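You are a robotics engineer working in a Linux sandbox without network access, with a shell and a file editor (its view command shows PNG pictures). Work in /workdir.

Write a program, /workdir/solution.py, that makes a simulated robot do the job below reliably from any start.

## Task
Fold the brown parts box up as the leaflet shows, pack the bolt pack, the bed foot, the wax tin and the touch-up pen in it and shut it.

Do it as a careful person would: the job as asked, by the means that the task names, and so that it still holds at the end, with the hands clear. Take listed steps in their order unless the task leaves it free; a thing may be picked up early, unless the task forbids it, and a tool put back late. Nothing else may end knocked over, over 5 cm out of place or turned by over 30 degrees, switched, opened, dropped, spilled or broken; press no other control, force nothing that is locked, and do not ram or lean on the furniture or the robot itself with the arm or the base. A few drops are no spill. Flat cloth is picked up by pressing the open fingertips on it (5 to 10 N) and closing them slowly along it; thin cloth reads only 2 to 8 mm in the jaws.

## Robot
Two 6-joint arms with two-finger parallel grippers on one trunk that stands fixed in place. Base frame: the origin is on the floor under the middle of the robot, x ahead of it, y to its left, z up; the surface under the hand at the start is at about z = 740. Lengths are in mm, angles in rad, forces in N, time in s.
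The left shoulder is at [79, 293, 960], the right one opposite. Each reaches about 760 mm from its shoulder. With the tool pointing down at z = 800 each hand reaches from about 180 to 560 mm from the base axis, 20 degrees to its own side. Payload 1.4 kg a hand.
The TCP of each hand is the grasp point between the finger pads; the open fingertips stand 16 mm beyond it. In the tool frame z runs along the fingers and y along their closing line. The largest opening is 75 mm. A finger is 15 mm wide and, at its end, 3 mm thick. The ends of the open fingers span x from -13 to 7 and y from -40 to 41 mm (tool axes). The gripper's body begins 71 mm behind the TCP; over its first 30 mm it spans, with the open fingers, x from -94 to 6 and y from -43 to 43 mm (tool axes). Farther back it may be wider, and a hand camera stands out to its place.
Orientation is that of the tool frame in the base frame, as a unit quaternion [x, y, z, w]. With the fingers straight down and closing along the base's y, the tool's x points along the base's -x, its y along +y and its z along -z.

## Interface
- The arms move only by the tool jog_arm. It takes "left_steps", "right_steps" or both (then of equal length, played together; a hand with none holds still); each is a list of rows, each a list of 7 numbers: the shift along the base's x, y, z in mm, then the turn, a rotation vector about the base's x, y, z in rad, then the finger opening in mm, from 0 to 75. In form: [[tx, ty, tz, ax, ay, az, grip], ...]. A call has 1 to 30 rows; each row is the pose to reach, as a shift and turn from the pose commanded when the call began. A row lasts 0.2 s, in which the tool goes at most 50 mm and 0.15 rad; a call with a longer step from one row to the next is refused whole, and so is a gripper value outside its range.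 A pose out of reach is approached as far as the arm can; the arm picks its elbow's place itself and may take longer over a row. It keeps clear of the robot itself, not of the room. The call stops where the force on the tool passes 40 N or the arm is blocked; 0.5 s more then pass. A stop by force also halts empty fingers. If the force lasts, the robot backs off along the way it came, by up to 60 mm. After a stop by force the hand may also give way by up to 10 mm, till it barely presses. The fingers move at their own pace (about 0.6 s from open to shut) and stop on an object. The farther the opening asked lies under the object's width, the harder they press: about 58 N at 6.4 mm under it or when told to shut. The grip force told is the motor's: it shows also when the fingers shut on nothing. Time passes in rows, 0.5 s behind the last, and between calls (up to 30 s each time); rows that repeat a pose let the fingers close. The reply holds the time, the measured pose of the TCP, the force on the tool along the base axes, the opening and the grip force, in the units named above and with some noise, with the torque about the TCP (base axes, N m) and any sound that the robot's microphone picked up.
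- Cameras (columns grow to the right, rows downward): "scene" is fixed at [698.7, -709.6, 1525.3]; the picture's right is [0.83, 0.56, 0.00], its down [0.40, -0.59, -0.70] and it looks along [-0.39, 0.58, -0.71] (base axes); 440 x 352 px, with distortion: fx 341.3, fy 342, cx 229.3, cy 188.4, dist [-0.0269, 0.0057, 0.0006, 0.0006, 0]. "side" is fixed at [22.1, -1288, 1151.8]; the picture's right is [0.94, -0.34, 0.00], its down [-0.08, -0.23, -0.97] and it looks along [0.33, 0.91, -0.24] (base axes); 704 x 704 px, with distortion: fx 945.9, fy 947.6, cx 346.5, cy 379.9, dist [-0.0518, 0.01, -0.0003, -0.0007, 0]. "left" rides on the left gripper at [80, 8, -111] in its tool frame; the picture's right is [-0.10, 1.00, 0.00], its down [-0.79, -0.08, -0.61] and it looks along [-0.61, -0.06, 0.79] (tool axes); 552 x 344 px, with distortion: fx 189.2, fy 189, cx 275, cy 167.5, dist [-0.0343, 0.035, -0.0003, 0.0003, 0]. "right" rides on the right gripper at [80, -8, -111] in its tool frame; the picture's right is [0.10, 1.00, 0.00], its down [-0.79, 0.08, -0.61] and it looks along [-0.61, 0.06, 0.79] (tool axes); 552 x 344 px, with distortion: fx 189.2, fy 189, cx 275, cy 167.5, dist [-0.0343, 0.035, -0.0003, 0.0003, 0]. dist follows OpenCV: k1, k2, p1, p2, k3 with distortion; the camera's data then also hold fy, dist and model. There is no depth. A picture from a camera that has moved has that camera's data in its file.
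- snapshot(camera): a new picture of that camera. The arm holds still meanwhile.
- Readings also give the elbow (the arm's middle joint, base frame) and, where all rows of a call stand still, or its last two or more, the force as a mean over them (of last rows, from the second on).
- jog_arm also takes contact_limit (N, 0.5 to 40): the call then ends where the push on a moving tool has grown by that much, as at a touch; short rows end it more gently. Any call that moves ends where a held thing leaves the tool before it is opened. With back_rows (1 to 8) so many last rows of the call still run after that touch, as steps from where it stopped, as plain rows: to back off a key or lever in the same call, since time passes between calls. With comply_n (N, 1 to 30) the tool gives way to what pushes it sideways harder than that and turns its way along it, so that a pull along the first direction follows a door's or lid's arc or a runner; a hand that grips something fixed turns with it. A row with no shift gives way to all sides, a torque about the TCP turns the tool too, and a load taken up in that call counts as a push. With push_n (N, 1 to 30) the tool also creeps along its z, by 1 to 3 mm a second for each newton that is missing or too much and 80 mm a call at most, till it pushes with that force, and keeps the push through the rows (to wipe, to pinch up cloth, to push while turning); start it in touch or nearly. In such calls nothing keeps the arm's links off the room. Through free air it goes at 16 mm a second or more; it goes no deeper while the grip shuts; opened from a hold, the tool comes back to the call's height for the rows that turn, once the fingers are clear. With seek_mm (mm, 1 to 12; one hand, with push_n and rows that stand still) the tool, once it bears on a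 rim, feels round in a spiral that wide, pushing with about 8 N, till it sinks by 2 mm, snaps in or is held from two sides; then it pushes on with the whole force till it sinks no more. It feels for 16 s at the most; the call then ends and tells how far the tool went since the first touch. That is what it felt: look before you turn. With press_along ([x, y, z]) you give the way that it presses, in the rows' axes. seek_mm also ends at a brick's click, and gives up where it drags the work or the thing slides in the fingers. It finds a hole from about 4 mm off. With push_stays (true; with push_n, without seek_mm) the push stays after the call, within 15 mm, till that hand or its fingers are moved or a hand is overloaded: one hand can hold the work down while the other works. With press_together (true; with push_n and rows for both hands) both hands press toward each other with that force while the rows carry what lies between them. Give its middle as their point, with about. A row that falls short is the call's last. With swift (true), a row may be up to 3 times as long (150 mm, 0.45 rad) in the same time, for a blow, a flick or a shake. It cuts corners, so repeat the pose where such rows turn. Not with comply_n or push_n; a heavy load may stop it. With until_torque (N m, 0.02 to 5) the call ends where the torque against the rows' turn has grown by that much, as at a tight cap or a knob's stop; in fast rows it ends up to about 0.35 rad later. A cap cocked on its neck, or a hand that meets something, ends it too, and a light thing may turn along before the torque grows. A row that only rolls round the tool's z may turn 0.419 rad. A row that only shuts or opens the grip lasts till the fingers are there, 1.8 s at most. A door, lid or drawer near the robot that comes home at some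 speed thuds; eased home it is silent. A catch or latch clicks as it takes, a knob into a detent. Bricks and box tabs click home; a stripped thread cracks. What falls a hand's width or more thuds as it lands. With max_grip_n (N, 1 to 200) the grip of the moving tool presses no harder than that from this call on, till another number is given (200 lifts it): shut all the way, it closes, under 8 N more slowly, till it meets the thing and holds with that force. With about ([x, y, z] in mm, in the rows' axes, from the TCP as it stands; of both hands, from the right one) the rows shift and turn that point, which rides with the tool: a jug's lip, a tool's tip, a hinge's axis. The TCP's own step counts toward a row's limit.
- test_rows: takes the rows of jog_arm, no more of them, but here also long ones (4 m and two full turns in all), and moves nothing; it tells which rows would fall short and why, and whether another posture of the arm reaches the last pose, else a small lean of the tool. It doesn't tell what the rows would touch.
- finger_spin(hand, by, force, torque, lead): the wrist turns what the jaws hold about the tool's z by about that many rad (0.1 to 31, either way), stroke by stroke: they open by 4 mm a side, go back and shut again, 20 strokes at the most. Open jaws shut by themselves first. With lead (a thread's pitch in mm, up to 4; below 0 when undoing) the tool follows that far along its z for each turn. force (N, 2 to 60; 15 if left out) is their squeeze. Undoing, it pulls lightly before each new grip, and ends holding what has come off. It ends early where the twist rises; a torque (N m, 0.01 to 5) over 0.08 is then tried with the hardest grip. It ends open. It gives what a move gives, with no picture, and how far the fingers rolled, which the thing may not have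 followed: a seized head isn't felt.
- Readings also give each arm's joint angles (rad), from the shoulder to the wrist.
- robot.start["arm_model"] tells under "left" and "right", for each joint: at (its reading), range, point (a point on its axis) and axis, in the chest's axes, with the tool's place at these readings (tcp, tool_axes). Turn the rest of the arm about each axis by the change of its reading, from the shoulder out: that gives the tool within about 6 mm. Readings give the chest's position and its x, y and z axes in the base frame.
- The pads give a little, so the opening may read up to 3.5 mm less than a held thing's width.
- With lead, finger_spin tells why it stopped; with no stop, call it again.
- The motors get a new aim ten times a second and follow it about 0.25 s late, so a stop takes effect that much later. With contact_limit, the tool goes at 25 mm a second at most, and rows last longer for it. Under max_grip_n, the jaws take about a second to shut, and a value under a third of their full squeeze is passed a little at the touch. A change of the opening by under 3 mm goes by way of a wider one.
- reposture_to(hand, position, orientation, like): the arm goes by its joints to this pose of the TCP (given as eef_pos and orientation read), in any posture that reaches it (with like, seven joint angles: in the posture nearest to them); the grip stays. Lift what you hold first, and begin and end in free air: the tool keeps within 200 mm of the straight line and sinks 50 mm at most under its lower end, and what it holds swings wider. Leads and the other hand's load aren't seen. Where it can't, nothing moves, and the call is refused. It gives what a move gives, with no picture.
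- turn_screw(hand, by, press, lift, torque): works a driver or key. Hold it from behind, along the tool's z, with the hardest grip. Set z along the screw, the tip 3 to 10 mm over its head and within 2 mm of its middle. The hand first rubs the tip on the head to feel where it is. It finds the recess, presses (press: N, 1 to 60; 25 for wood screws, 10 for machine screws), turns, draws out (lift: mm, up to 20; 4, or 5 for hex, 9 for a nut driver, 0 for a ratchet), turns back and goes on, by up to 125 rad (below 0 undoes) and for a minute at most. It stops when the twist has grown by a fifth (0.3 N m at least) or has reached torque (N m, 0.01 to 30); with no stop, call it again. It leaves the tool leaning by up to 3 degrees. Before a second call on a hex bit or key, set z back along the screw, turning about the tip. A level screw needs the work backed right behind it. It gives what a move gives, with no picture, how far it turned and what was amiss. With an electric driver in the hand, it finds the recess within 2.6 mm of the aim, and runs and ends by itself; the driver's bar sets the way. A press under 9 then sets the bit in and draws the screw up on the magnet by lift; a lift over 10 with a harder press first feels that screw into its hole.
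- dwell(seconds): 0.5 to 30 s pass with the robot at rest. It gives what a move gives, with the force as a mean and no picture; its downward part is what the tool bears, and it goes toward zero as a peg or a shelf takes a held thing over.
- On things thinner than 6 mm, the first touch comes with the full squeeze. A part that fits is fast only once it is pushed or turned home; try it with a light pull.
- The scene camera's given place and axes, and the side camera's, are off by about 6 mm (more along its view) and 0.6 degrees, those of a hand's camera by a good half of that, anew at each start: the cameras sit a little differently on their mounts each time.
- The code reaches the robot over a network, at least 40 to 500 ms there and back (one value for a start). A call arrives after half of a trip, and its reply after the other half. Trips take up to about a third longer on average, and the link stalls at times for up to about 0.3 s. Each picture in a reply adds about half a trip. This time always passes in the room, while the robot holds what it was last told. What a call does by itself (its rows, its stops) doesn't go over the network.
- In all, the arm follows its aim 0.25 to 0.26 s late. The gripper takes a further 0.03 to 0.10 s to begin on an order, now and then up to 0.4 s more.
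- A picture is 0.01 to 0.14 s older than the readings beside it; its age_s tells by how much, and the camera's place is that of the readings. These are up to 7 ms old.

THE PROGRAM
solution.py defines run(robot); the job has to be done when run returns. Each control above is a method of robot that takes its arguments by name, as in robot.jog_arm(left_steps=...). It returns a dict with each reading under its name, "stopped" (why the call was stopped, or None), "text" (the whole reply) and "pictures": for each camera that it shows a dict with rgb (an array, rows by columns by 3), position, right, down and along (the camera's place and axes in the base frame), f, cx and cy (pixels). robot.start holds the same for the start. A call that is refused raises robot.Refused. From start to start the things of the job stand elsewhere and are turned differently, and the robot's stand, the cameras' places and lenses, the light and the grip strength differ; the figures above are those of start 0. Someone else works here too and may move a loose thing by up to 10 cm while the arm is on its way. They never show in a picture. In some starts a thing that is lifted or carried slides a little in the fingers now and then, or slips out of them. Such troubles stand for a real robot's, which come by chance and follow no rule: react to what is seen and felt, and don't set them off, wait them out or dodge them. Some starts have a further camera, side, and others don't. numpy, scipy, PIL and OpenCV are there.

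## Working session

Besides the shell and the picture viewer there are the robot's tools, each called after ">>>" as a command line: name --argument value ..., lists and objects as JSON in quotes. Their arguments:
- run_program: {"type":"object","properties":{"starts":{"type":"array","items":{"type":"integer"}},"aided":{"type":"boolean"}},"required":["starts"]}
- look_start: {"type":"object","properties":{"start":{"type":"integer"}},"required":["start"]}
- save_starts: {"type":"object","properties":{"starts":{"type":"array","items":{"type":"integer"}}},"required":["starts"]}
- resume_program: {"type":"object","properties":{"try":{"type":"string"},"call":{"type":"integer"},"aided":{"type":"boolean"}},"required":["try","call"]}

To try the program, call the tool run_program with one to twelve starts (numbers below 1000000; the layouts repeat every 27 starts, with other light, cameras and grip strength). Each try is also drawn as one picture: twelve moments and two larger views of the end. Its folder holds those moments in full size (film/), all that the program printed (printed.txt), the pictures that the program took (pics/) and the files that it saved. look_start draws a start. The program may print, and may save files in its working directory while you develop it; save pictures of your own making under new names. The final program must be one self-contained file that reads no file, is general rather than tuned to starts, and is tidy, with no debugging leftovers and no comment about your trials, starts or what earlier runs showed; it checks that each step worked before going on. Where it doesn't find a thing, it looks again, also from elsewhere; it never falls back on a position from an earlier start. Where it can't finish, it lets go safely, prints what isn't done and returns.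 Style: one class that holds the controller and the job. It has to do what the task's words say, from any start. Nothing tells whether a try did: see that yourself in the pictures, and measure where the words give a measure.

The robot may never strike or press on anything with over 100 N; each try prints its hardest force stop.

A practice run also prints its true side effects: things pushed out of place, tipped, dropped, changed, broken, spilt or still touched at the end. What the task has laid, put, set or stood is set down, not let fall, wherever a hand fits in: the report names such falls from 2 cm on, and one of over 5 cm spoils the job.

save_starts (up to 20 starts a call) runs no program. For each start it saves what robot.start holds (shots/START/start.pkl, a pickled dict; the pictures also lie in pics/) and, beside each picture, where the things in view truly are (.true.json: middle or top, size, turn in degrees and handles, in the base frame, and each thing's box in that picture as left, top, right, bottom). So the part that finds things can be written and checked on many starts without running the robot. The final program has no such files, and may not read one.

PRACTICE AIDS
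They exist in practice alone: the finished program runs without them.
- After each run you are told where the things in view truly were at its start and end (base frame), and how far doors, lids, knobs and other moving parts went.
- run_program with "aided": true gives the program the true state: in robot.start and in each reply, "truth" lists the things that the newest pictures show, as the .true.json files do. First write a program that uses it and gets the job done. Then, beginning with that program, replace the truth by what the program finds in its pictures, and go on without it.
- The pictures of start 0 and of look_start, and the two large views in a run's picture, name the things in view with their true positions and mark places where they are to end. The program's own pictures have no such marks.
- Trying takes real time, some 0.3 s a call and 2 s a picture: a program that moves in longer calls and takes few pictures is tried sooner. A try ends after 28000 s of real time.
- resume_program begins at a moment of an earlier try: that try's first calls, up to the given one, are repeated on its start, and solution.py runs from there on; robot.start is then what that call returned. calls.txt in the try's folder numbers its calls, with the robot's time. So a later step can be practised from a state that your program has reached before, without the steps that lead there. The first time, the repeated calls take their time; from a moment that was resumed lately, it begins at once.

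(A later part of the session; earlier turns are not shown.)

```bash
cd /workdir; ls; wc src/*.py
```

```text
__pycache__
cal1.py
cal2.py
cal3.py
cal4.py
cal5.pkl
e1.py
e2.py
e3.py
e4.py
e5.py
e6.py
e7.py
e7b.py
e8.py
e9.py
last.sh
mk.sh
pics
pics.sh
runs
shots
solution.py
src
start0
t1.py
t2.py
t3.py
t4.py
t5.py
t6.py
t7.py
t8.py
t9.py
templ.npy
util.py
v
x1.py
x10.py
x2.py
x3.py
x4.py
x5.py
x6.py
x7.py
x8.py
x9.py
  203  1176  7636 src/base.py
  148  1055  7514 src/box.py
  231  1400 11852 src/core.py
   90   429  5906 src/dev.py
   95   470  6425 src/exp.py
   50   309  2630 src/s1_find.py
  375  2692 21223 src/s2_fold.py
  117   777  6031 src/view.py
 1309  8308 69217 total
```

```bash
cd /workdir; cat src/s2_fold.py
```

```text
    # Folding a panel with one hand

    def astride(self, name, style, roll, out=0, up=0, back=0, box=None):
        """A pose with a finger to either side of a panel's crease, rolled about the crease.

        The style holds the hand, the side of its camera, its lean along the crease and its place along it.
        The fingertips stand out and up from the crease in the rolled axes, and back from it on the parent panel.
        """
        _, camera, lean, along = style
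        parent, point, way, _ = PANELS[name]
        axis = np.cross(way, Z)
        R = rot(axis, roll)
        tips = point + along * axis - back * way + R @ (out * way + (up + 7 * abs(sind(lean))) * Z)
        return self.maps(box)[parent] @ tool(R @ (axis * sind(lean) - Z * cosd(lean)), camera * axis, tips, (-1, 0, 16))

    def loaded(self, h, T, place, force, moment=(0, 0, 0)):
        """What to command for a hand at T to push at a place in the room."""
        return self.arm[h].loaded(T, apply(inv(T), place), force, moment)

    def crease(self, name, along=0):
        """A point of a panel's crease, the axis that folds it and the way in which it lies when flat."""
        parent, point, way, _ = PANELS[name]
        T = self.maps()[parent]
        return apply(T, point + along * np.cross(way, Z)), np.cross(T[:3, :3] @ way, T[:3, 2]), T[:3, :3] @ way

    def margin(self, h, T, opening, maps, force, touched=(), other=None):
        """The least margin of an arm that stands at a pose and pushes with a force, only its fingers near the card."""
        arm = self.arm[h]
        reach = 200 * (arm.solve(T)[1] - 0.07)
        if reach < 0:
            return reach - 100
        balls, pressed = arm.balls(T, opening), arm.loaded(T, (0, 0, 16), force)
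        bulk, aimed = balls[balls[:, 3] > 5], arm.balls(pressed, opening)
        margins = [reach, 200 * (arm.solve(pressed)[1] - 0.06), np.min(bulk[:, 2] - bulk[:, 3]) - TABLE - 5,
                   stand_gap(balls) - 8, stand_gap(aimed) - 4]
        if other is not None:
            margins += [gap(balls, other[0]) - 20, gap(aimed, other[1]) - 30]
        if min(margins) >= 0:
            margins += [panel_gap(bulk, maps[name], name).min() - 7 for name in PANELS if name not in touched]
        return min(margins)

    def workable(self, *stand):
        return self.margin(*stand) >= 0

    def stance(self, h, liked, stands, beside=()):
        """The orientation nearest to a liked one in which a hand has room in all the stands that a task needs."""
        o = other_hand(h)
        other = [np.vstack([self.arm[o].balls(T, self.opening(o)) for T in (now, *beside)])
                 for now in (self.at(o), self.aim[o])]
        best = (-np.inf, None)
        for turn in TURNS:
            R, cost, least = rot(X, turn[0]) @ rot(Y, turn[1]) @ liked @ rot(Z, turn[2]), turn[3] / 6, 15
            if least - cost < best[0]:
                break
            for stand in stands(R):
                least = min(least, self.margin(h, *stand, other))
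                if least < 0 or least - cost < best[0]:
                    break
            else:
                best = least - cost, R
        if best[1] is None:
            raise Failed(f"the {h} hand has no room")
        self.pr('stance',h,f'{best[0]:.0f}','z',fmt(best[1][:,2],1),'cam',fmt(best[1][:,0],1))
        return best[1]

    def best_style(self, name, hands, fits, low, high):
        """The style in which a hand can roll about a crease farthest, and the ends of that roll."""
        options = []
        for style in product(hands, (1, -1), (0, -15, 15, -30, 30, -45, 45), PLACES.get(name, (0, -45, 45))):
            ends = [list(takewhile(lambda roll: fits(style, roll), rolls))
                    for rolls in (np.linspace(10, low, 5), np.linspace(10, high, 9))]
            if all(ends):
                lo, hi = ends[0][-1], ends[1][-1]
                options.append((hi - 2 * lo - abs(style[2]) / 6 - abs(style[3]) / 30, style, lo, hi))
        if not options:
            raise Failed(f"no hand can reach the {name}")
        return max(options)[1:]

    def pry(self, name, hands):
        """Pin the card at a crease with one finger, catch the panel's edge with the other and roll it up."""
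        width, start = WIDTH[name], max(self.angles[name], 0)
        flat, depth, span = start < 5, width * sind(start), width * cosd(start)
        steps = 2 if flat else min(int((70.5 - span) / 3.2), 6)
        back = 3.2 * steps - 2.4
        wide, tilt = min(back + span + 14, 75), -np.degrees(3.2 / (back + span))

        def fits(style, roll):
            T = self.astride(name, style, roll, span / 2, 1.5)
            return (self.workable(style[0], T, span + 10, self.maps(**{name: start + roll}), -PRESS * Z, [name])
                    and self.arm[style[0]].solve(withdrawn(T, 70))[1] > 0.06)

        def pose(roll, opening, behind, press=0, twist=0, drag=0.28):
            T = self.astride(name, style, roll, opening / 2, 1.5, behind)
            return self.loaded(h, T, point - behind * way, -press * (Z + drag * way), twist * axis)
        style, lo, top = self.best_style(name, hands, fits, tilt, 33 if flat else 45)
        self.pr('pry',name,style,lo,top)
        h, (point, axis, way) = style[0], self.crease(name, style[3])
        first = wide - span - 7
        self.travel(h, withdrawn(pose(tilt, wide, first), 35 + depth), wide)
        self.move({h: withdrawn(pose(tilt, wide, first), 8)}, speed=12)
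        self.settle(h, withdrawn(pose(tilt, wide, first), 8), 1)
        self.move({h: [shifted(pose(tilt, wide, first), -2 * Z),
                       pose(tilt, wide, first, PRESS, -0.4 * wide * PRESS, 0)]}, speed=8)
        self.move({h: pose(tilt, span + back, back, PRESS, -0.4 * span * PRESS)}, {h: span + back - 2}, hold=1)
        rolls = np.r_[tilt + 3, tilt + 6, np.linspace(tilt + 9, top, 7)] if flat else np.linspace(tilt, top, 7)[1:]
        behind = back - 3.2 * np.minimum(np.arange(len(rolls)) // (1 + flat) + 1, steps)
        self.move({h: [pose(roll, span + b, b, PRESS * (1 - roll / 200), CREASE * min((roll - tilt) / 15, 1))
                       for roll, b in zip(rolls, behind)]}, {h: span + behind - 2}, speed=45, spin=0.145, rows=not flat)
        self.snap(h); self.st(f'rolled',h)
        self.move({h: pose(top - 10, span + 14, 0, 4)}, {h: wide}, hold=1)
        self.move({h: [pose(15, wide, 2), withdrawn(pose(15, wide, 2), 65)]})

    def around(self, name, style, roll):
        """The open fingers' pose around a panel, their opening, and how far up it their tips will hold it."""
        width, skew = WIDTH[name], roll + 90 - self.angles[name]
        inner, outer = min(20 * sind(skew), width * sind(skew)) - 12, max(width * sind(skew), 0) + 12
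        tilt = roll + self.angles[PANELS[name][0]]
        up = max(width * cosd(skew) - 26, (3 - outer * sind(tilt)) / cosd(tilt))
        return self.astride(name, style, roll, (inner + outer) / 2, up), outer - inner, width * (1 - cosd(skew)) + up

    def can_pinch(self, name, style, roll):
        T, opening, _ = self.around(name, style, roll)
        return all(self.workable(style[0], withdrawn(T, by), opening, self.maps(), -Z, [name]) for by in (0, 55))

    def pinch(self, name, style, roll):
        """Pinch a panel that stands up a little, which turns it into line with the fingers."""
        h = style[0]
        T, opening, held = self.around(name, style, roll)
        self.travel(h, withdrawn(T, 55), opening)
        self.move({h: T}, speed=12)
        self.settle(h, T)
        self.move({h: self.astride(name, style, roll, 0, held)}, {h: 0}, speed=6, hold=2)
        self.snap(h); self.st('pinched',h)
        return held

    def bend(self, name, hands, goal=140):
        """Turn a panel far over its crease, since it will spring back."""
        def fits(style, roll):
            T = self.astride(name, style, roll, 0, WIDTH[name] - 26)
            return (self.workable(style[0], T, 3, self.maps(**{name: roll + 90}), -8 * Z, [name])
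                    and (roll > 0 or self.can_pinch(name, style, roll)))
        style, lo, hi = self.best_style(name, hands, fits, np.clip(self.angles[name] - 90, -30, -10), goal - 90)
        self.pr('bend',name,style,lo,hi)
        h, (point, axis, _) = style[0], self.crease(name, style[3])
        held = self.pinch(name, style, lo)
        self.move({h: [self.loaded(h, self.astride(name, style, roll, 0, held), point, -3 * Z, CREASE * axis)
                       for roll in np.linspace(lo + 10, hi, 12)]})
        self.snap(h); self.st('bent',h)
        rest = max(SET * (hi + 90) - 90, lo)
        self.move({h: [self.astride(name, style, roll, 0, held) for roll in np.linspace(hi, rest, 10)]})
        self.move({h: withdrawn(self.astride(name, style, rest, 0, held), 3)}, {h: 30}, hold=1)
        self.move({h: withdrawn(self.astride(name, style, rest, 0, held), 50)})

    def pin(self, h, spot, lean=(0, -0.5), camera=(-1, 0), press=PRESS, beside=()):
        """Hold the box down with a fingertip."""
        place, maps = apply(self.box, (*spot, 5)), self.maps()
        R = self.stance(h, self.fingertip(h, place, lean, camera)[:3, :3], lambda R: [
            (tip_at(R, place), 0, maps, -press * Z, ()), (withdrawn(tip_at(R, place), 70), 0, maps, -Z, ())], beside)
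        T = tip_at(R, place)
        self.travel(h, withdrawn(T, 70), 0)
        self.move({h: shifted(T, 7 * Z)})
        self.settle(h, shifted(T, 7 * Z))
        self.move({h: [self.arm[h].loaded(shifted(T, -3 * Z), (0, 0, 16), -f * Z) for f in np.linspace(0, press - 2, 5)]}, speed=12)

    def unpin(self, h):
        T = self.at(h)
        self.move({h: [T, withdrawn(T, 80)]})

    def touching(self, name, R, spot, angles, opening=0):
        """The pose, turned as R, in which the fingers touch a panel from outside with their tip over a spot of it."""
        panel = self.maps(**angles)[name]
        balls = hand_balls(opening)
        T = tip_at(R, apply(panel, (*spot, -50)))
        for _ in range(6):
            T = shifted(T, panel[:3, 2] * panel_gap(np.c_[apply(T, balls[:, :3]), balls[:, 3]], panel, name).min())
        return T

    def fingertip(self, h, place, lean=(0.25, -0.3), camera=(-1, 0.6)):
        """A pose with the shut fingers' tip at a place; y counts towards the hand's own side."""
        own = (1, 1 if h == "left" else -1, 1)
        return tool(np.multiply([*lean, -1], own), np.multiply([*camera, 0], own), place)

    def slide(self, goal, spots):
        """Push the box over the table with a fingertip of each hand pressed on it."""
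        turns = {}

        def tips(box, back=0):
            return {h: withdrawn(tip_at(R, apply(box, (*spots[h], 4))), back) for h, R in turns.items()}

        def pressed(poses, drag):
            return {h: self.arm[h].loaded(T, (0, 0, 16), drag.get(h, 0) - 8 * Z) for h, T in poses.items()}
        for h, spot in spots.items():
            turns[h] = self.stance(h, self.fingertip(h, Z)[:3, :3], lambda R: (
                (withdrawn(tip_at(R, apply(box, (*spot, 4))), back), 0, self.maps(box), -8 * Z, ())
                for box in (self.box, goal) for back in (0, 60)))
            self.travel(h, tips(self.box, 60)[h], 0)
        self.move(tips(self.box, 6))
        first, last = tips(self.box), tips(goal)
        self.move(pressed(first, {}), speed=6)
        grips = {h: apply(inv(self.box) @ self.at(h), (0, 0, 16)) for h in spots}
        drag = {h: last[h][:3, 3] - first[h][:3, 3] for h in spots}
        drag = {h: 3 * d / (np.linalg.norm(d) + 3) for h, d in drag.items()}
        path = [pressed(tips(blend(self.box, goal, s)), drag) for s in np.linspace(0.1, 1, 10)]
        self.move({h: [poses[h] for poses in path] for h in spots}, speed=15)
        for _ in range(4):
            miss = {h: (apply(goal, grips[h]) - apply(self.at(h), (0, 0, 16))) * (1, 1, 0) for h in spots}
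            if max(map(np.linalg.norm, miss.values())) < 4:
                break
            self.move({h: shifted(self.corrected(h, self.aim[h]), miss[h]) for h in spots}, speed=5)
        self.move({h: shifted(self.at(h), 3 * Z) for h in spots})
        self.box = goal
        self.move(tips(goal, 60))

    def turn_ear(self, name, h, goal=160):
        """Pinch an ear from above and turn it in, while the other hand pins the box."""
        side, point, way, _ = PANELS[name]
        up, o, start = PANELS[side][2], other_hand(h), self.angles[name]
        other = [self.arm[o].balls(T, self.opening(o)) for T in (self.at(o), self.aim[o])]

        def maps(angle, first=False):
            return self.maps(**{side: max(self.angles[side], 78) if first else 85, name: angle})

        def fits(grasp, angle, first=False):
            m = maps(angle, first)
            return all(self.workable(h, withdrawn(m[name] @ grasp, by), 30 * first, m, -Z, [name], other)
                       for by in ((0, 40) if first else (0,)))
        options = []
        for camera, lean in product((1, -1), (0, -10, -20, -30, 10)):
            grasp = tool(way * sind(lean) - up * cosd(lean), camera * way, point + 28 * way)
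            lo = next((a for a in start + np.arange(0, 26, 5) if fits(grasp, a, True)), None)
            if lo is not None:
                hi = max(takewhile(lambda a: fits(grasp, a), np.linspace(lo, goal, 17)), default=lo)
                options.append((hi - lo / 2 - abs(lean) / 10, camera, lean, lo, hi, grasp))
        if not options:
            raise Failed(f"the {h} hand cannot reach the {name}")
        *_, lo, hi, grasp = max(options)
        self.pr('ear',name,max(options)[1:5])
        T = maps(lo, True)[name] @ grasp
        self.travel(h, withdrawn(T, 40), 30 + lo - start)
        self.move({h: T}, speed=12)
        self.settle(h, T)
        self.fingers(h, 0)
        self.snap(h); self.st('pinched',h)
        axis = self.crease(name)[1]
        self.move({h: [self.arm[h].loaded(maps(a)[name] @ grasp, (0, 0, 0), -2 * Z, 100 * axis)
                       for a in np.linspace(lo + 8, hi, 20)]}, spin=0.145)
        self.snap(h); self.st('turned',h)
        self.move({h: [maps(a)[name] @ grasp for a in np.linspace(hi, SET * hi, 10)]}, spin=0.145)
        self.fingers(h, 24)
        self.move({h: withdrawn(maps(SET * hi)[name] @ grasp, 45)})

    def sharpen(self, name, hands, goal=168):
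        """Press a standing panel nearly flat on its parent with one finger, while the other pins the parent."""
        width, start = WIDTH[name], self.angles[name]
        back = min(width + 12, 68 - width * cosd(start))
        reach = min(width - 11, 0.62 * back)
        top = np.degrees(np.arcsin(reach / back))

        def fits(style, roll):
            T = self.astride(name, style, roll, back / 2, 1.5, back)
            return (self.workable(style[0], T, back, self.maps(), -PRESS * Z, [name])
                    and self.arm[style[0]].solve(withdrawn(T, 70))[1] > 0.06)

        def pose(roll, opening, press=0, twist=0, behind=back):
            T = self.astride(name, style, roll, opening / 2, 1.5, behind)
            return self.loaded(h, T, point - behind * way, -press * Z, twist * axis)
        style, lo, hi = self.best_style(name, hands, fits, 0, top)
        self.pr('sharpen',name,style,lo,hi)
        h, (point, axis, way) = style[0], self.crease(name, style[3])
        self.travel(h, withdrawn(pose(0, 75), 65), 75)
        self.move({h: withdrawn(pose(0, 75), 8)}, speed=12)
        self.settle(h, withdrawn(pose(0, 75), 8), 1)
        self.move({h: [shifted(pose(0, 75), -2 * Z), pose(0, 75, PRESS)]}, speed=8)
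        steps = [(roll, back * cosd(roll) + 2) for roll in (0, 0.6 * top, top)]
        for angle in np.linspace(90 + top, goal, 5)[1:]:
            x, z = back + reach * cosd(angle), reach * sind(angle)
            steps.append((np.degrees(np.arctan2(z, x)), np.hypot(x, z)))
        for roll, opening in steps:
            self.move({h: pose(roll, opening, PRESS)}, {h: opening})
            self.snap(h); self.st(f'sh {roll:.0f} {opening:.0f}',h)
        self.move({h: withdrawn(pose(10, 75, behind=back - 3), 6)}, {h: 75}, speed=12)
        self.move({h: withdrawn(pose(5, 75, behind=back - 3), 65)})

    def front_maps(self, front, curl):
        top = min(0.78 * curl, 100)
        return self.maps(front=front, top=top, inner=curl - top)

    def lift_front(self, h):
        """Lead the front wall up by the inner wall, while the other hand pins the base."""
        style = (h, 1, 0, 0)
        held = self.around("inner", style, -45)[2]
        grasp = inv(self.maps(inner=45)["inner"]) @ self.astride("inner", style, -45, 0, held)

        def pose(front, push=0):
            maps = self.maps(front=front, top=0, inner=max(45 - front, 20))
            return self.arm[h].loaded(maps["inner"] @ grasp, (0, 0, 16), push * maps["front"][:3, 2])
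        self.pin(other_hand(h), (0, 35), beside=[pose(62, 4)])
        chk(self,h)
        self.pinch("inner", style, -45)
        self.move({h: [pose(front, 4) for front in np.linspace(8, 62, 10)]})
        self.snap(h); self.st('lifted',h)
        self.move({h: [pose(front) for front in np.linspace(55, 30, 5)]})
        self.fingers(h, 30)
        self.move({h: withdrawn(pose(30), 50)})
        self.unpin(other_hand(h))

    def crease_top(self, h):
        """Pinch the inner wall together with the wall's top and bend both over the front wall."""
        axis = self.crease("front")[1]

        def pose(front, top, load=0):
            maps = self.maps(front=front, top=top)
            T = maps["top"] @ tool(Y, -X, (0, -148.5, 1.5))
            return self.arm[h].loaded(T, (0, 0, 16), -8 * load * Z, load * CREASE * axis)
        front = self.angles["front"]
        top = max(self.angles["top"] + self.angles["inner"], 45 - front)
        self.travel(h, withdrawn(pose(front, top), 75), 24)
        self.move({h: pose(front, top)}, speed=12)
        self.settle(h, pose(front, top))
        self.fingers(h, 0)
        self.snap(h); self.st('deep',h)
        self.move({h: [pose(22, angle, min((angle - top) / 20, 1)) for angle in np.linspace(top + 10, 112, 12)]})
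        self.snap(h); self.st('curled',h)
        self.move({h: [pose(front, angle) for angle in np.linspace(100, 62, 6)]})
        self.fingers(h, 36)
        self.move({h: withdrawn(pose(front, 62), 75)})

    def roll_over(self, h):
        """Roll the inner wall over the front ears with one finger and squeeze it home against the other."""
        rest = self.angles["top"] + self.angles["inner"]

        def raising(front, opening=75):
            wall = self.maps(front=front)["front"]
            R = self.box[:3, :3] @ rot(X, 60)
            outer = apply(wall, (0, -140, 0))
            T = tool(-R[:, 2], -R[:, 0], outer + opening / 2 * R[:, 1])
            push = 5 * np.clip((front - self.angles["front"]) / 35, 0, 1)
            return T, self.loaded(h, T, outer, push * (wall[:3, 2] + 0.2 * wall[:3, 1])), opening

        def rolling(front, curl):
            maps, (foot, axis, way) = self.front_maps(front, curl), self.crease("front")
            inner, outer = apply(maps["inner"], (0, -189, 0)), apply(maps["front"], (0, -139, 0))
            across = unit(inner - outer) if inner[2] > outer[2] else -way
            opening = (inner - outer) @ across
            T = tool(np.cross(axis, across), -self.box[:3, 0], inner - opening / 2 * across)
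            roll = 8.5 * np.clip((curl - rest) / 55, 0, 1) * maps["inner"][:3, 2]
            back = (0.65 * CREASE - np.cross(inner - foot, roll) @ axis) / 46 * maps["front"][:3, 2]
            ears = -2 * np.clip((front + curl - 150) / 30, 0, 1) * Z
            return T, self.loaded(h, T, foot, roll + back + ears, 0.65 * CREASE * axis), opening
        self.pin(other_hand(h), (0, 35), press=20, beside=[rolling(88, 180)[1]])
        chk(self,h)
        foot, axis, way = self.crease("front")
        T, _, opening = raising(self.angles["front"] - 12)
        self.travel(h, withdrawn(T, 70), opening)
        self.move({h: [T] + [raising(front)[1] for front in np.linspace(self.angles["front"], 55, 5)]}, speed=10)
        trim = 0
        for T, aim, opening in [raising(70), raising(78), raising(78, 52)] + [rolling(*step) for step in (
                (77, 72), (77, 84), (77, 96), (77, 108), (78, 120), (80, 135), (83, 150), (86, 165), (88, 180))]:
            for _ in range(3):
                self.move({h: shifted(aim, trim * way)}, {h: opening if abs(opening - self.grip[h]) > 3 else self.grip[h]}, speed=10)
                miss = apply(T, (0, 0, 16)) - apply(self.at(h), (0, 0, 16))
                trim = np.clip(trim + miss @ way, -25, 25)
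                if abs(miss @ way) < 2:
                    break
            self.snap(h); self.st(f'ro want {fmt(apply(inv(self.box)@T,(0,0,16))[1:])} {opening:.0f} trim {trim:.0f}',h)
            if miss[2] < -22:
                raise Failed("the inner wall did not go down")
        self.fingers(h, 0)
        for lean in (0, -5, 5, 0):
            self.move({h: self.loaded(h, about(foot, axis, -lean) @ T, foot, -14 * Z, CREASE * axis)}, speed=3)
            self.snap(h); self.st(f'rock {lean}',h)
        self.move({h: self.at(h)})
        self.fingers(h, 35)
        self.move({h: withdrawn(T, 80)})
```

```bash
cd /workdir; cat src/base.py src/box.py
```

```text
from itertools import product, takewhile

import numpy as np
import cv2
from scipy.spatial.transform import Rotation as Rot
from scipy.optimize import least_squares

HANDS = ("left", "right")
X, Y, Z = np.eye(3)
DOWN = np.diag([-1.0, 1.0, -1.0])
TABLE = 740.0
PRESS = 18.0  # N that pin the card to the table
SET = 0.55  # the share of a bend that a crease keeps
CREASE = 340.0  # N mm that bend a long crease
TURNS = sorted(((a, b, c, np.linalg.norm([a, b, c / 3])) for a, b, c in
                product(range(-48, 49, 12), range(-48, 49, 12), range(-180, 180, 20))), key=lambda turn: turn[3])


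def unit(v):
    v = np.asarray(v, float)
    return v / np.linalg.norm(v, axis=-1, keepdims=True)


def rotv(v):
    """Matrix of a rotation vector."""
    return cv2.Rodrigues(np.asarray(v, float))[0]


def rot(axis, degrees):
    return rotv(np.asarray(axis, float) * np.radians(degrees))


def logr(R):
    return Rot.from_matrix(R).as_rotvec()


def frame(R=np.eye(3), p=(0, 0, 0)):
    T = np.eye(4)
    T[:3, :3], T[:3, 3] = R, p
    return T


def inv(T):
    return frame(T[:3, :3].T, -T[:3, :3].T @ T[:3, 3])


def apply(T, P):
    return np.asarray(P, float) @ T[:3, :3].T + T[:3, 3]


def about(point, axis, degrees):
    R = rot(axis, degrees)
    return frame(R, np.asarray(point, float) - R @ point)


def blend(A, B, s):
    return frame(rotv(s * logr(B[:3, :3] @ A[:3, :3].T)) @ A[:3, :3], (1 - s) * A[:3, 3] + s * B[:3, 3])


def wrap(a):
    return (a + np.pi) % (2 * np.pi) - np.pi


def sind(a):
    return np.sin(np.radians(a))


def cosd(a):
    return np.cos(np.radians(a))


def tool(z, x, at, point=(0, 0, 16)):
    """Tool pose with the fingers along z, the camera towards x and a point of the tool at a place."""
    z = unit(z)
    x = unit(np.asarray(x, float) - z * (z @ x))
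    R = np.c_[x, np.cross(z, x), z]
    return frame(R, np.asarray(at, float) - R @ point)


def tip_at(R, place):
    return frame(R, place - 16 * R[:, 2])


def proper(T):
    """The same tool pose with right-handed axes; the gripper is its own mirror image."""
    return T if np.linalg.det(T) > 0 else T * (1, -1, 1, 1)


def shifted(T, by):
    return frame(p=by) @ T


def withdrawn(T, by):
    return shifted(T, -by * T[:3, 2])


def twisted(T, twist):
    """T shifted (mm) and turned (degrees) about its own origin, along the base's axes."""
    return frame(rotv(np.radians(twist[3:6])) @ T[:3, :3], T[:3, 3] + twist[:3])


def twist_to(A, B):
    return np.r_[B[:3, 3] - A[:3, 3], np.degrees(logr(B[:3, :3] @ A[:3, :3].T))]


def hand_balls(opening):
    """Spheres (x, y, z, radius) that fill the gripper and its camera, in the tool's frame."""
    finger = [(3, 2, 13, 3), (-5, 2, 13, 3), (2, 3, 3, 4), (-12, 3, 3, 4), (1, 4, -9, 5), (-11, 4, -9, 5),
              (-22, 4, -9, 5), (0, 6, -22, 7), (-16, 6, -22, 7), (-31, 6, -22, 7), (-3, 9, -37, 10),
              (-22, 9, -37, 10), (-42, 9, -37, 10), (-6, 13, -56, 14), (-32, 13, -56, 14),
              (-58, 13, -56, 14), (-83, 13, -61, 14)]
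    balls = [(x, s * (y + opening / 2), z, r) for s in (1, -1) for x, y, z, r in finger]
    balls += [(x, y, -76, 17) for x in (-8, -44, -80) for y in (-30, 0, 30)]
    balls += [(-44, 0, z, 31) for z in (-105, -135, -165, -190)]
    balls += [(-82, 0, -97, 18), (10, 0, -122, 10), (35, 0, -122, 10), (60, 0, -122, 12), (88, 0, -120, 25)]
    return np.array(balls, float)


class Arm:
    """Kinematics, springiness and bulk of one arm, in the base frame."""
    USED = [0, 1, 3, 4, 5, 6]
    LEVEL = np.array([0, 0, np.pi / 2, 0, np.pi / 2, 0])
    STIFF = np.array([80, 80, 80, 10, 10, 10]) * 1e3

    def __init__(self, model, chest):
        self.q0 = np.array(model["at"])[self.USED]
        self.range = np.array(model["range"])[self.USED]
        self.point = np.array(model["point"])[self.USED] + chest
        self.axis = unit(np.array(model["axis"])[self.USED])
        axes = Rot.from_matrix(np.array(model["tool_axes"]).T).as_matrix()
        self.tool0 = frame(axes, np.array(model["tcp"]) + chest)
        self.point, self.axis, self.tool0 = self.chain(self.LEVEL)
        self.q0 = self.LEVEL
        self.point[4, 2] = self.point[5, 2]

    def chain(self, q):
        """Joint points, joint axes and the tool's pose at these joint angles."""
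        R, t, points, axes = np.eye(3), np.zeros(3), [], []
        for p, a, d in zip(self.point, self.axis, q - self.q0):
            points.append(R @ p + t)
            axes.append(R @ a)
            R = R @ rotv(a * d)
            t = points[-1] - R @ p
        return np.array(points), np.array(axes), frame(R, t) @ self.tool0

    def jacobian(self, q, point):
        points, axes, _ = self.chain(q)
        return np.vstack([np.cross(axes, point - points).T, axes.T])

    def solve(self, T):
        """Joint angles for a pose, and the least room (rad) that they leave to the joints' ends."""
        P, A, T = self.point, self.axis, proper(T)
        w = apply(T @ inv(self.tool0), P[4]) - P[0]
        azimuth = np.arctan2(w[1], w[0])
        M = rotv(-azimuth * Z) @ T[:3, :3] @ self.tool0[:3, :3].T
        pitch, swing = np.arctan2(-M[2, 0], M[0, 0]), np.arcsin(np.clip(M[1, 0], -1, 1))
        roll = np.arctan2(-M[1, 2], M[1, 1])
        link = P[4, 0] - P[3, 0]
        out = np.hypot(w[0], w[1]) - link * np.cos(pitch) - (P[1, 0] - P[0, 0])
        up = w[2] + P[0, 2] - P[1, 2] + link * np.sin(pitch)
        a, b, c = P[2, 2] - P[1, 2], np.linalg.norm(P[3] - P[2]), np.hypot(out, up)
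        cosine = (c * c - a * a - b * b) / (2 * a * b)
        bend = np.arccos(np.clip(cosine, -1, 1))
        q2 = np.arctan2(out, up) - np.arctan2(b * np.sin(bend), a + b * np.cos(bend))
        q3 = bend + np.arctan2(P[3, 2] - P[2, 2], P[3, 0] - P[2, 0])
        q = np.array([azimuth * A[0, 2], q2, q3, wrap(pitch - q2 - q3 + np.pi / 2),
                      np.pi / 2 + swing * A[4, 2], roll * A[5, 0]])
        room = min(np.min(q - self.range[:, 0]), np.min(self.range[:, 1] - q), (a + b - c) / 100)
        return q, room

    def loaded(self, T, point, force, moment=(0, 0, 0)):
        """The pose to command so that the tool rests at T while a point of it pushes (N) and twists (N mm)."""
        q = self.solve(T)[0]
        J = self.jacobian(q, apply(T, point))
        return self.chain(q + J.T @ np.r_[force, moment] / self.STIFF)[2] @ inv(self.chain(q)[2]) @ T

    def flaws(self, T):
        """The twist of the tool for one spread of each flaw: joint zeros, sag, the arm's seat, the tool's seat."""
        T = proper(T)
        q = self.solve(T)[0]
        P, A, _ = self.chain(q)
        J = self.jacobian(q, T[:3, 3]) * np.repeat([np.pi / 180, 1], 3)[:, None]
        sag = [np.cross(A[j], (P[j + 1:5] - P[j]).sum(0))[2] / 1000 for j in (1, 2, 3)]
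        seat = np.kron(np.diag([1.5, 0.3]), T[:3, :3])
        return np.c_[J * (1.2, 1.2, 1.2, 2.5, 2.5, 2.5), J[:, 1:4] * sag, 4 * np.eye(6, 3), seat]

    def balls(self, T, opening):
        """Spheres (x, y, z, radius) that fill the arm and its hand at a pose."""
        P, A, _ = self.chain(self.solve(T)[0])
        hand = hand_balls(opening)
        links = [[*(P[1] + s * (P[2] - P[1])), 42] for s in np.linspace(0.6, 1, 3)]
        links += [[*(P[2] + s * (P[3] - P[2])), 42] for s in np.linspace(0.15, 1, 7)]
        links += [[*(P[4] + 66 * A[4] * self.axis[4, 2]), 47]]
        return np.vstack([np.c_[apply(T, hand[:, :3]), hand[:, 3]], links])


def gap(a, b):
    """Clearance between two sets of spheres."""
    return np.min(np.linalg.norm(a[:, None, :3] - b[None, :, :3], axis=2) - a[:, None, 3] - b[None, :, 3])


def other_hand(h):
    return HANDS[h == "left"]


def mirrored(outline):
    return [(-x, y) for x, y in outline[::-1]]


def whole(half):
    return half + mirrored(half)


def blank_panels():
    """Each panel of the flat blank: the panel it hangs on, a point of its crease, the way it points, its outline.

    The origin is the middle of the base, x runs across the blank and y towards the lid.
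    """
    panels = {
        "base": (None, (0, 0), Y, whole([(91.5, -96.5), (91.5, 96.7)])),
        "front": ("base", (0, -96.5), -Y, whole([(93, -147.4), (93, -96.5)])),
        "top": ("front", (0, -147.4), -Y, whole([(89.5, -154.3), (89.5, -147.4)])),
        "inner": ("top", (0, -154.3), -Y, whole([(86.5, -201.7), (89.5, -154.3)])),
        "back": ("base", (0, 96.7), Y, whole([(91.5, 96.7), (91.5, 147.6)])),
        "lid": ("back", (0, 147.6), Y, whole([(87, 147.6), (87, 330.7)])),
        "flap": ("lid", (0, 330.7), Y, whole([(82, 330.7), (71.5, 372.7)])),
    }
    for s, mark in ((1, "+"), (-1, "-")):
        for name, parent, (x, y), way, outline in (
                ("side", "base", (91.5, 0), s * X, [(91.5, -93.2), (143, -93.2), (143, 93.2), (91.5, 93.2)]),
                ("front ear", "side" + mark, (118, -93.2), -Y,
                 [(95, -151.8), (132, -151.8), (141.5, -133), (141.5, -93.2), (95, -93.2)]),
                ("back ear", "side" + mark, (118, 93.2), Y,
                 [(95, 93.2), (141.5, 93.2), (141.5, 131), (132, 150.4), (95, 150.4)]),
                ("wing", "lid", (87, 240), s * X,
                 [(87, 153), (104, 161.5), (118, 177), (130.5, 199), (130.5, 307), (87, 323)])):
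            panels[name + mark] = (parent, (s * x, y), way, outline if s > 0 else mirrored(outline))
    return {name: (parent, np.array([*point, 1.5]), way, np.array(outline, float))
            for name, (parent, point, way, outline) in panels.items()}


PANELS = blank_panels()
WIDTH = {name: np.max((outline - point[:2]) @ way[:2]) for name, (_, point, way, outline) in PANELS.items()}
PLACES = {"wing-": (12, -15, 40), "wing+": (-12, 15, -40)}


def fold(pose, angles):
    """For each panel, the map from its place in the flat blank to its place in the room."""
    maps = {None: pose}
    for name, (parent, point, way, _) in PANELS.items():
        angle = angles.get(name, 0)
        maps[name] = maps[parent] @ about(point, (way[1], -way[0], 0), angle) if angle else maps[parent]
    return maps


def panel_gap(balls, T, name):
    """Clearance between spheres and a panel that lies at T."""
    p = apply(inv(T), balls[:, :3])
    a = PANELS[name][3]
    edge, d = np.roll(a, -1, 0) - a, p[:, None, :2] - a
    along = np.clip((d * edge).sum(2) / (edge * edge).sum(1), 0, 1)
    aside = np.linalg.norm(d - along[..., None] * edge, axis=2).min(1)
    inside = (edge[:, 0] * d[..., 1] > edge[:, 1] * d[..., 0]).all(1)
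    return np.hypot(np.where(inside, 0, aside), p[:, 2] - 1.5) - 1.5 - balls[:, 3]


def stand_gap(balls):
    """Clearance between spheres and the robot's own stand."""
    q = balls[:, [0, 2]] - (156, 864)
    return np.min(np.linalg.norm(np.maximum(q, 0), axis=1) + np.minimum(q.max(1), 0) - balls[:, 3])


def panel_hits(T, name, origin, targets):
    """Where, as a share of the way to each target, the rays from an origin pass through a panel; inf if they miss."""
    o, p = apply(inv(T), origin), apply(inv(T), targets)
    share = (1.5 - o[2]) / (p[:, 2] - o[2] + 1e-9)
    a = PANELS[name][3]
    edge, d = np.roll(a, -1, 0) - a, (o[:2] + share[:, None] * (p[:, :2] - o[:2]))[:, None] - a
    inside = (edge[:, 0] * d[..., 1] >= edge[:, 1] * d[..., 0]).all(1)
    return np.where(inside & (share > 0), share, np.inf)


def rim_points():
    """Points along the edges of all panels: the panel, the place, the edge's direction, whether it is a cut edge."""
    rims = []
    for index, (name, (parent, _, _, outline)) in enumerate(PANELS.items()):
        points, ways = along_line(np.c_[np.vstack([outline, outline[:1]]), np.full(len(outline) + 1, 1.5)], 9)
        beyond = points + 0.5 * np.cross(ways, Z)
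        joins = {other: np.isfinite(panel_hits(np.eye(4), other, 1e5 * Z, beyond)) for other in PANELS}
        cut = ~np.any(list(joins.values()), 0)
        keep = ~joins[parent] if parent else np.ones(len(points), bool)
        rims.append((np.full(keep.sum(), index), points[keep], ways[keep], cut[keep]))
    return [np.concatenate(part) for part in zip(*rims)]


RIM_PANEL, RIM, RIM_WAY, RIM_CUT = rim_points()
RIM_OUT = np.cross(RIM_WAY, Z)


def placed(maps, panel, points):
    """Points of the flat blank, each on its panel (by number), in the room."""
    T = np.array([maps[name] for name in PANELS])[panel]
    return np.einsum("nij,nj->ni", T[:, :3, :3], points) + T[:, :3, 3]


def card_edges(view, camera, maps, reach):
    """Look for the edges of the card near where a guess puts them, up to reach (mm) away.

    Gives the number of each point of RIM that is in sight, its place on the blank, the pixel where it was found,
    the edge's normal in the picture and a weight, which is zero where nothing was found.
    """
    eye = camera[:3, 3]
    middle = placed(maps, RIM_PANEL, RIM)
    way = placed(maps, RIM_PANEL, RIM + RIM_WAY) - middle
    out = placed(maps, RIM_PANEL, RIM + RIM_OUT) - middle
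    up = placed(maps, RIM_PANEL, RIM + Z) - middle
    pixel = np.linalg.norm(middle - eye, axis=1, keepdims=True) / view.focal[0]
    aside = unit(np.cross(way, middle - eye))
    aside *= np.where((aside * out).sum(1, keepdims=True) < 0, -1, 1)
    face = np.where((aside * up).sum(1, keepdims=True) < 0, -1.5, 1.5)
    corner = middle + face * up

    def first_hit(targets, skip_own):
        return np.min([np.where(skip_own & (RIM_PANEL == i), np.inf, panel_hits(maps[name], name, eye, targets))
                       for i, name in enumerate(PANELS)], 0)
    outer = np.minimum(first_hit(corner + (2 * pixel + 1) * aside, False),
                       first_hit(corner + (3 * pixel + 4) * aside, False))
    seen = (first_hit(middle - out, True) > 0.995) & (outer > 0.96)
    rim = np.isinf(outer)
    seen &= rim | (abs((aside * out).sum(1)) > 0.2)
    flat = RIM + np.where(rim[:, None], face, 0) * Z
    points = np.where(rim[:, None], corner, middle)
    pixels = view.project(points, camera)
    seen &= view.shows(pixels, 5) & (view.sample(view.hidden, pixels[None])[0] == 0)
    index = np.flatnonzero(seen)
    if not len(index):
        return index, flat[index], pixels[index], pixels[index], np.zeros(0)
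    span = np.clip(reach[index, None] / pixel[index], 2, 26)
    lines, normals, offsets = view.across(points[index], way[index], (points - aside)[index], span.max() + 2, camera)
    sideways = 1.5 * normals[:, None, ::-1] * (1, -1)
    profile = np.mean([view.sample(view.traits, lines + k * sideways) for k in (-1, 0, 1)], 0)
    before, at, after = profile[:, :-12], profile[:, 6:-6], profile[:, 12:]
    lines, offsets = lines[:, 6:-6], offsets[6:-6]
    browner = (before - after)[..., 0] / 0.12
    valley = (np.minimum(before, after) - at)[..., 1]
    shade = (abs(before - after)[..., 1] / 0.06 + np.maximum(valley, 0) / 0.02) * (browner < 2)
    score = np.where(rim[index, None], browner, shade) * (abs(offsets) <= span) * (view.sample(view.hidden, lines) == 0)
    best = (score / (1 + (offsets / span) ** 2)).argmax(1)
    rows = np.arange(len(index))
    found = (score[rows, best] > 1) & (abs(offsets[best]) < span[:, 0] - 0.2)
    return index, flat[index], lines[rows, best], normals, found * np.where(rim[index], 1, 0.5)
```

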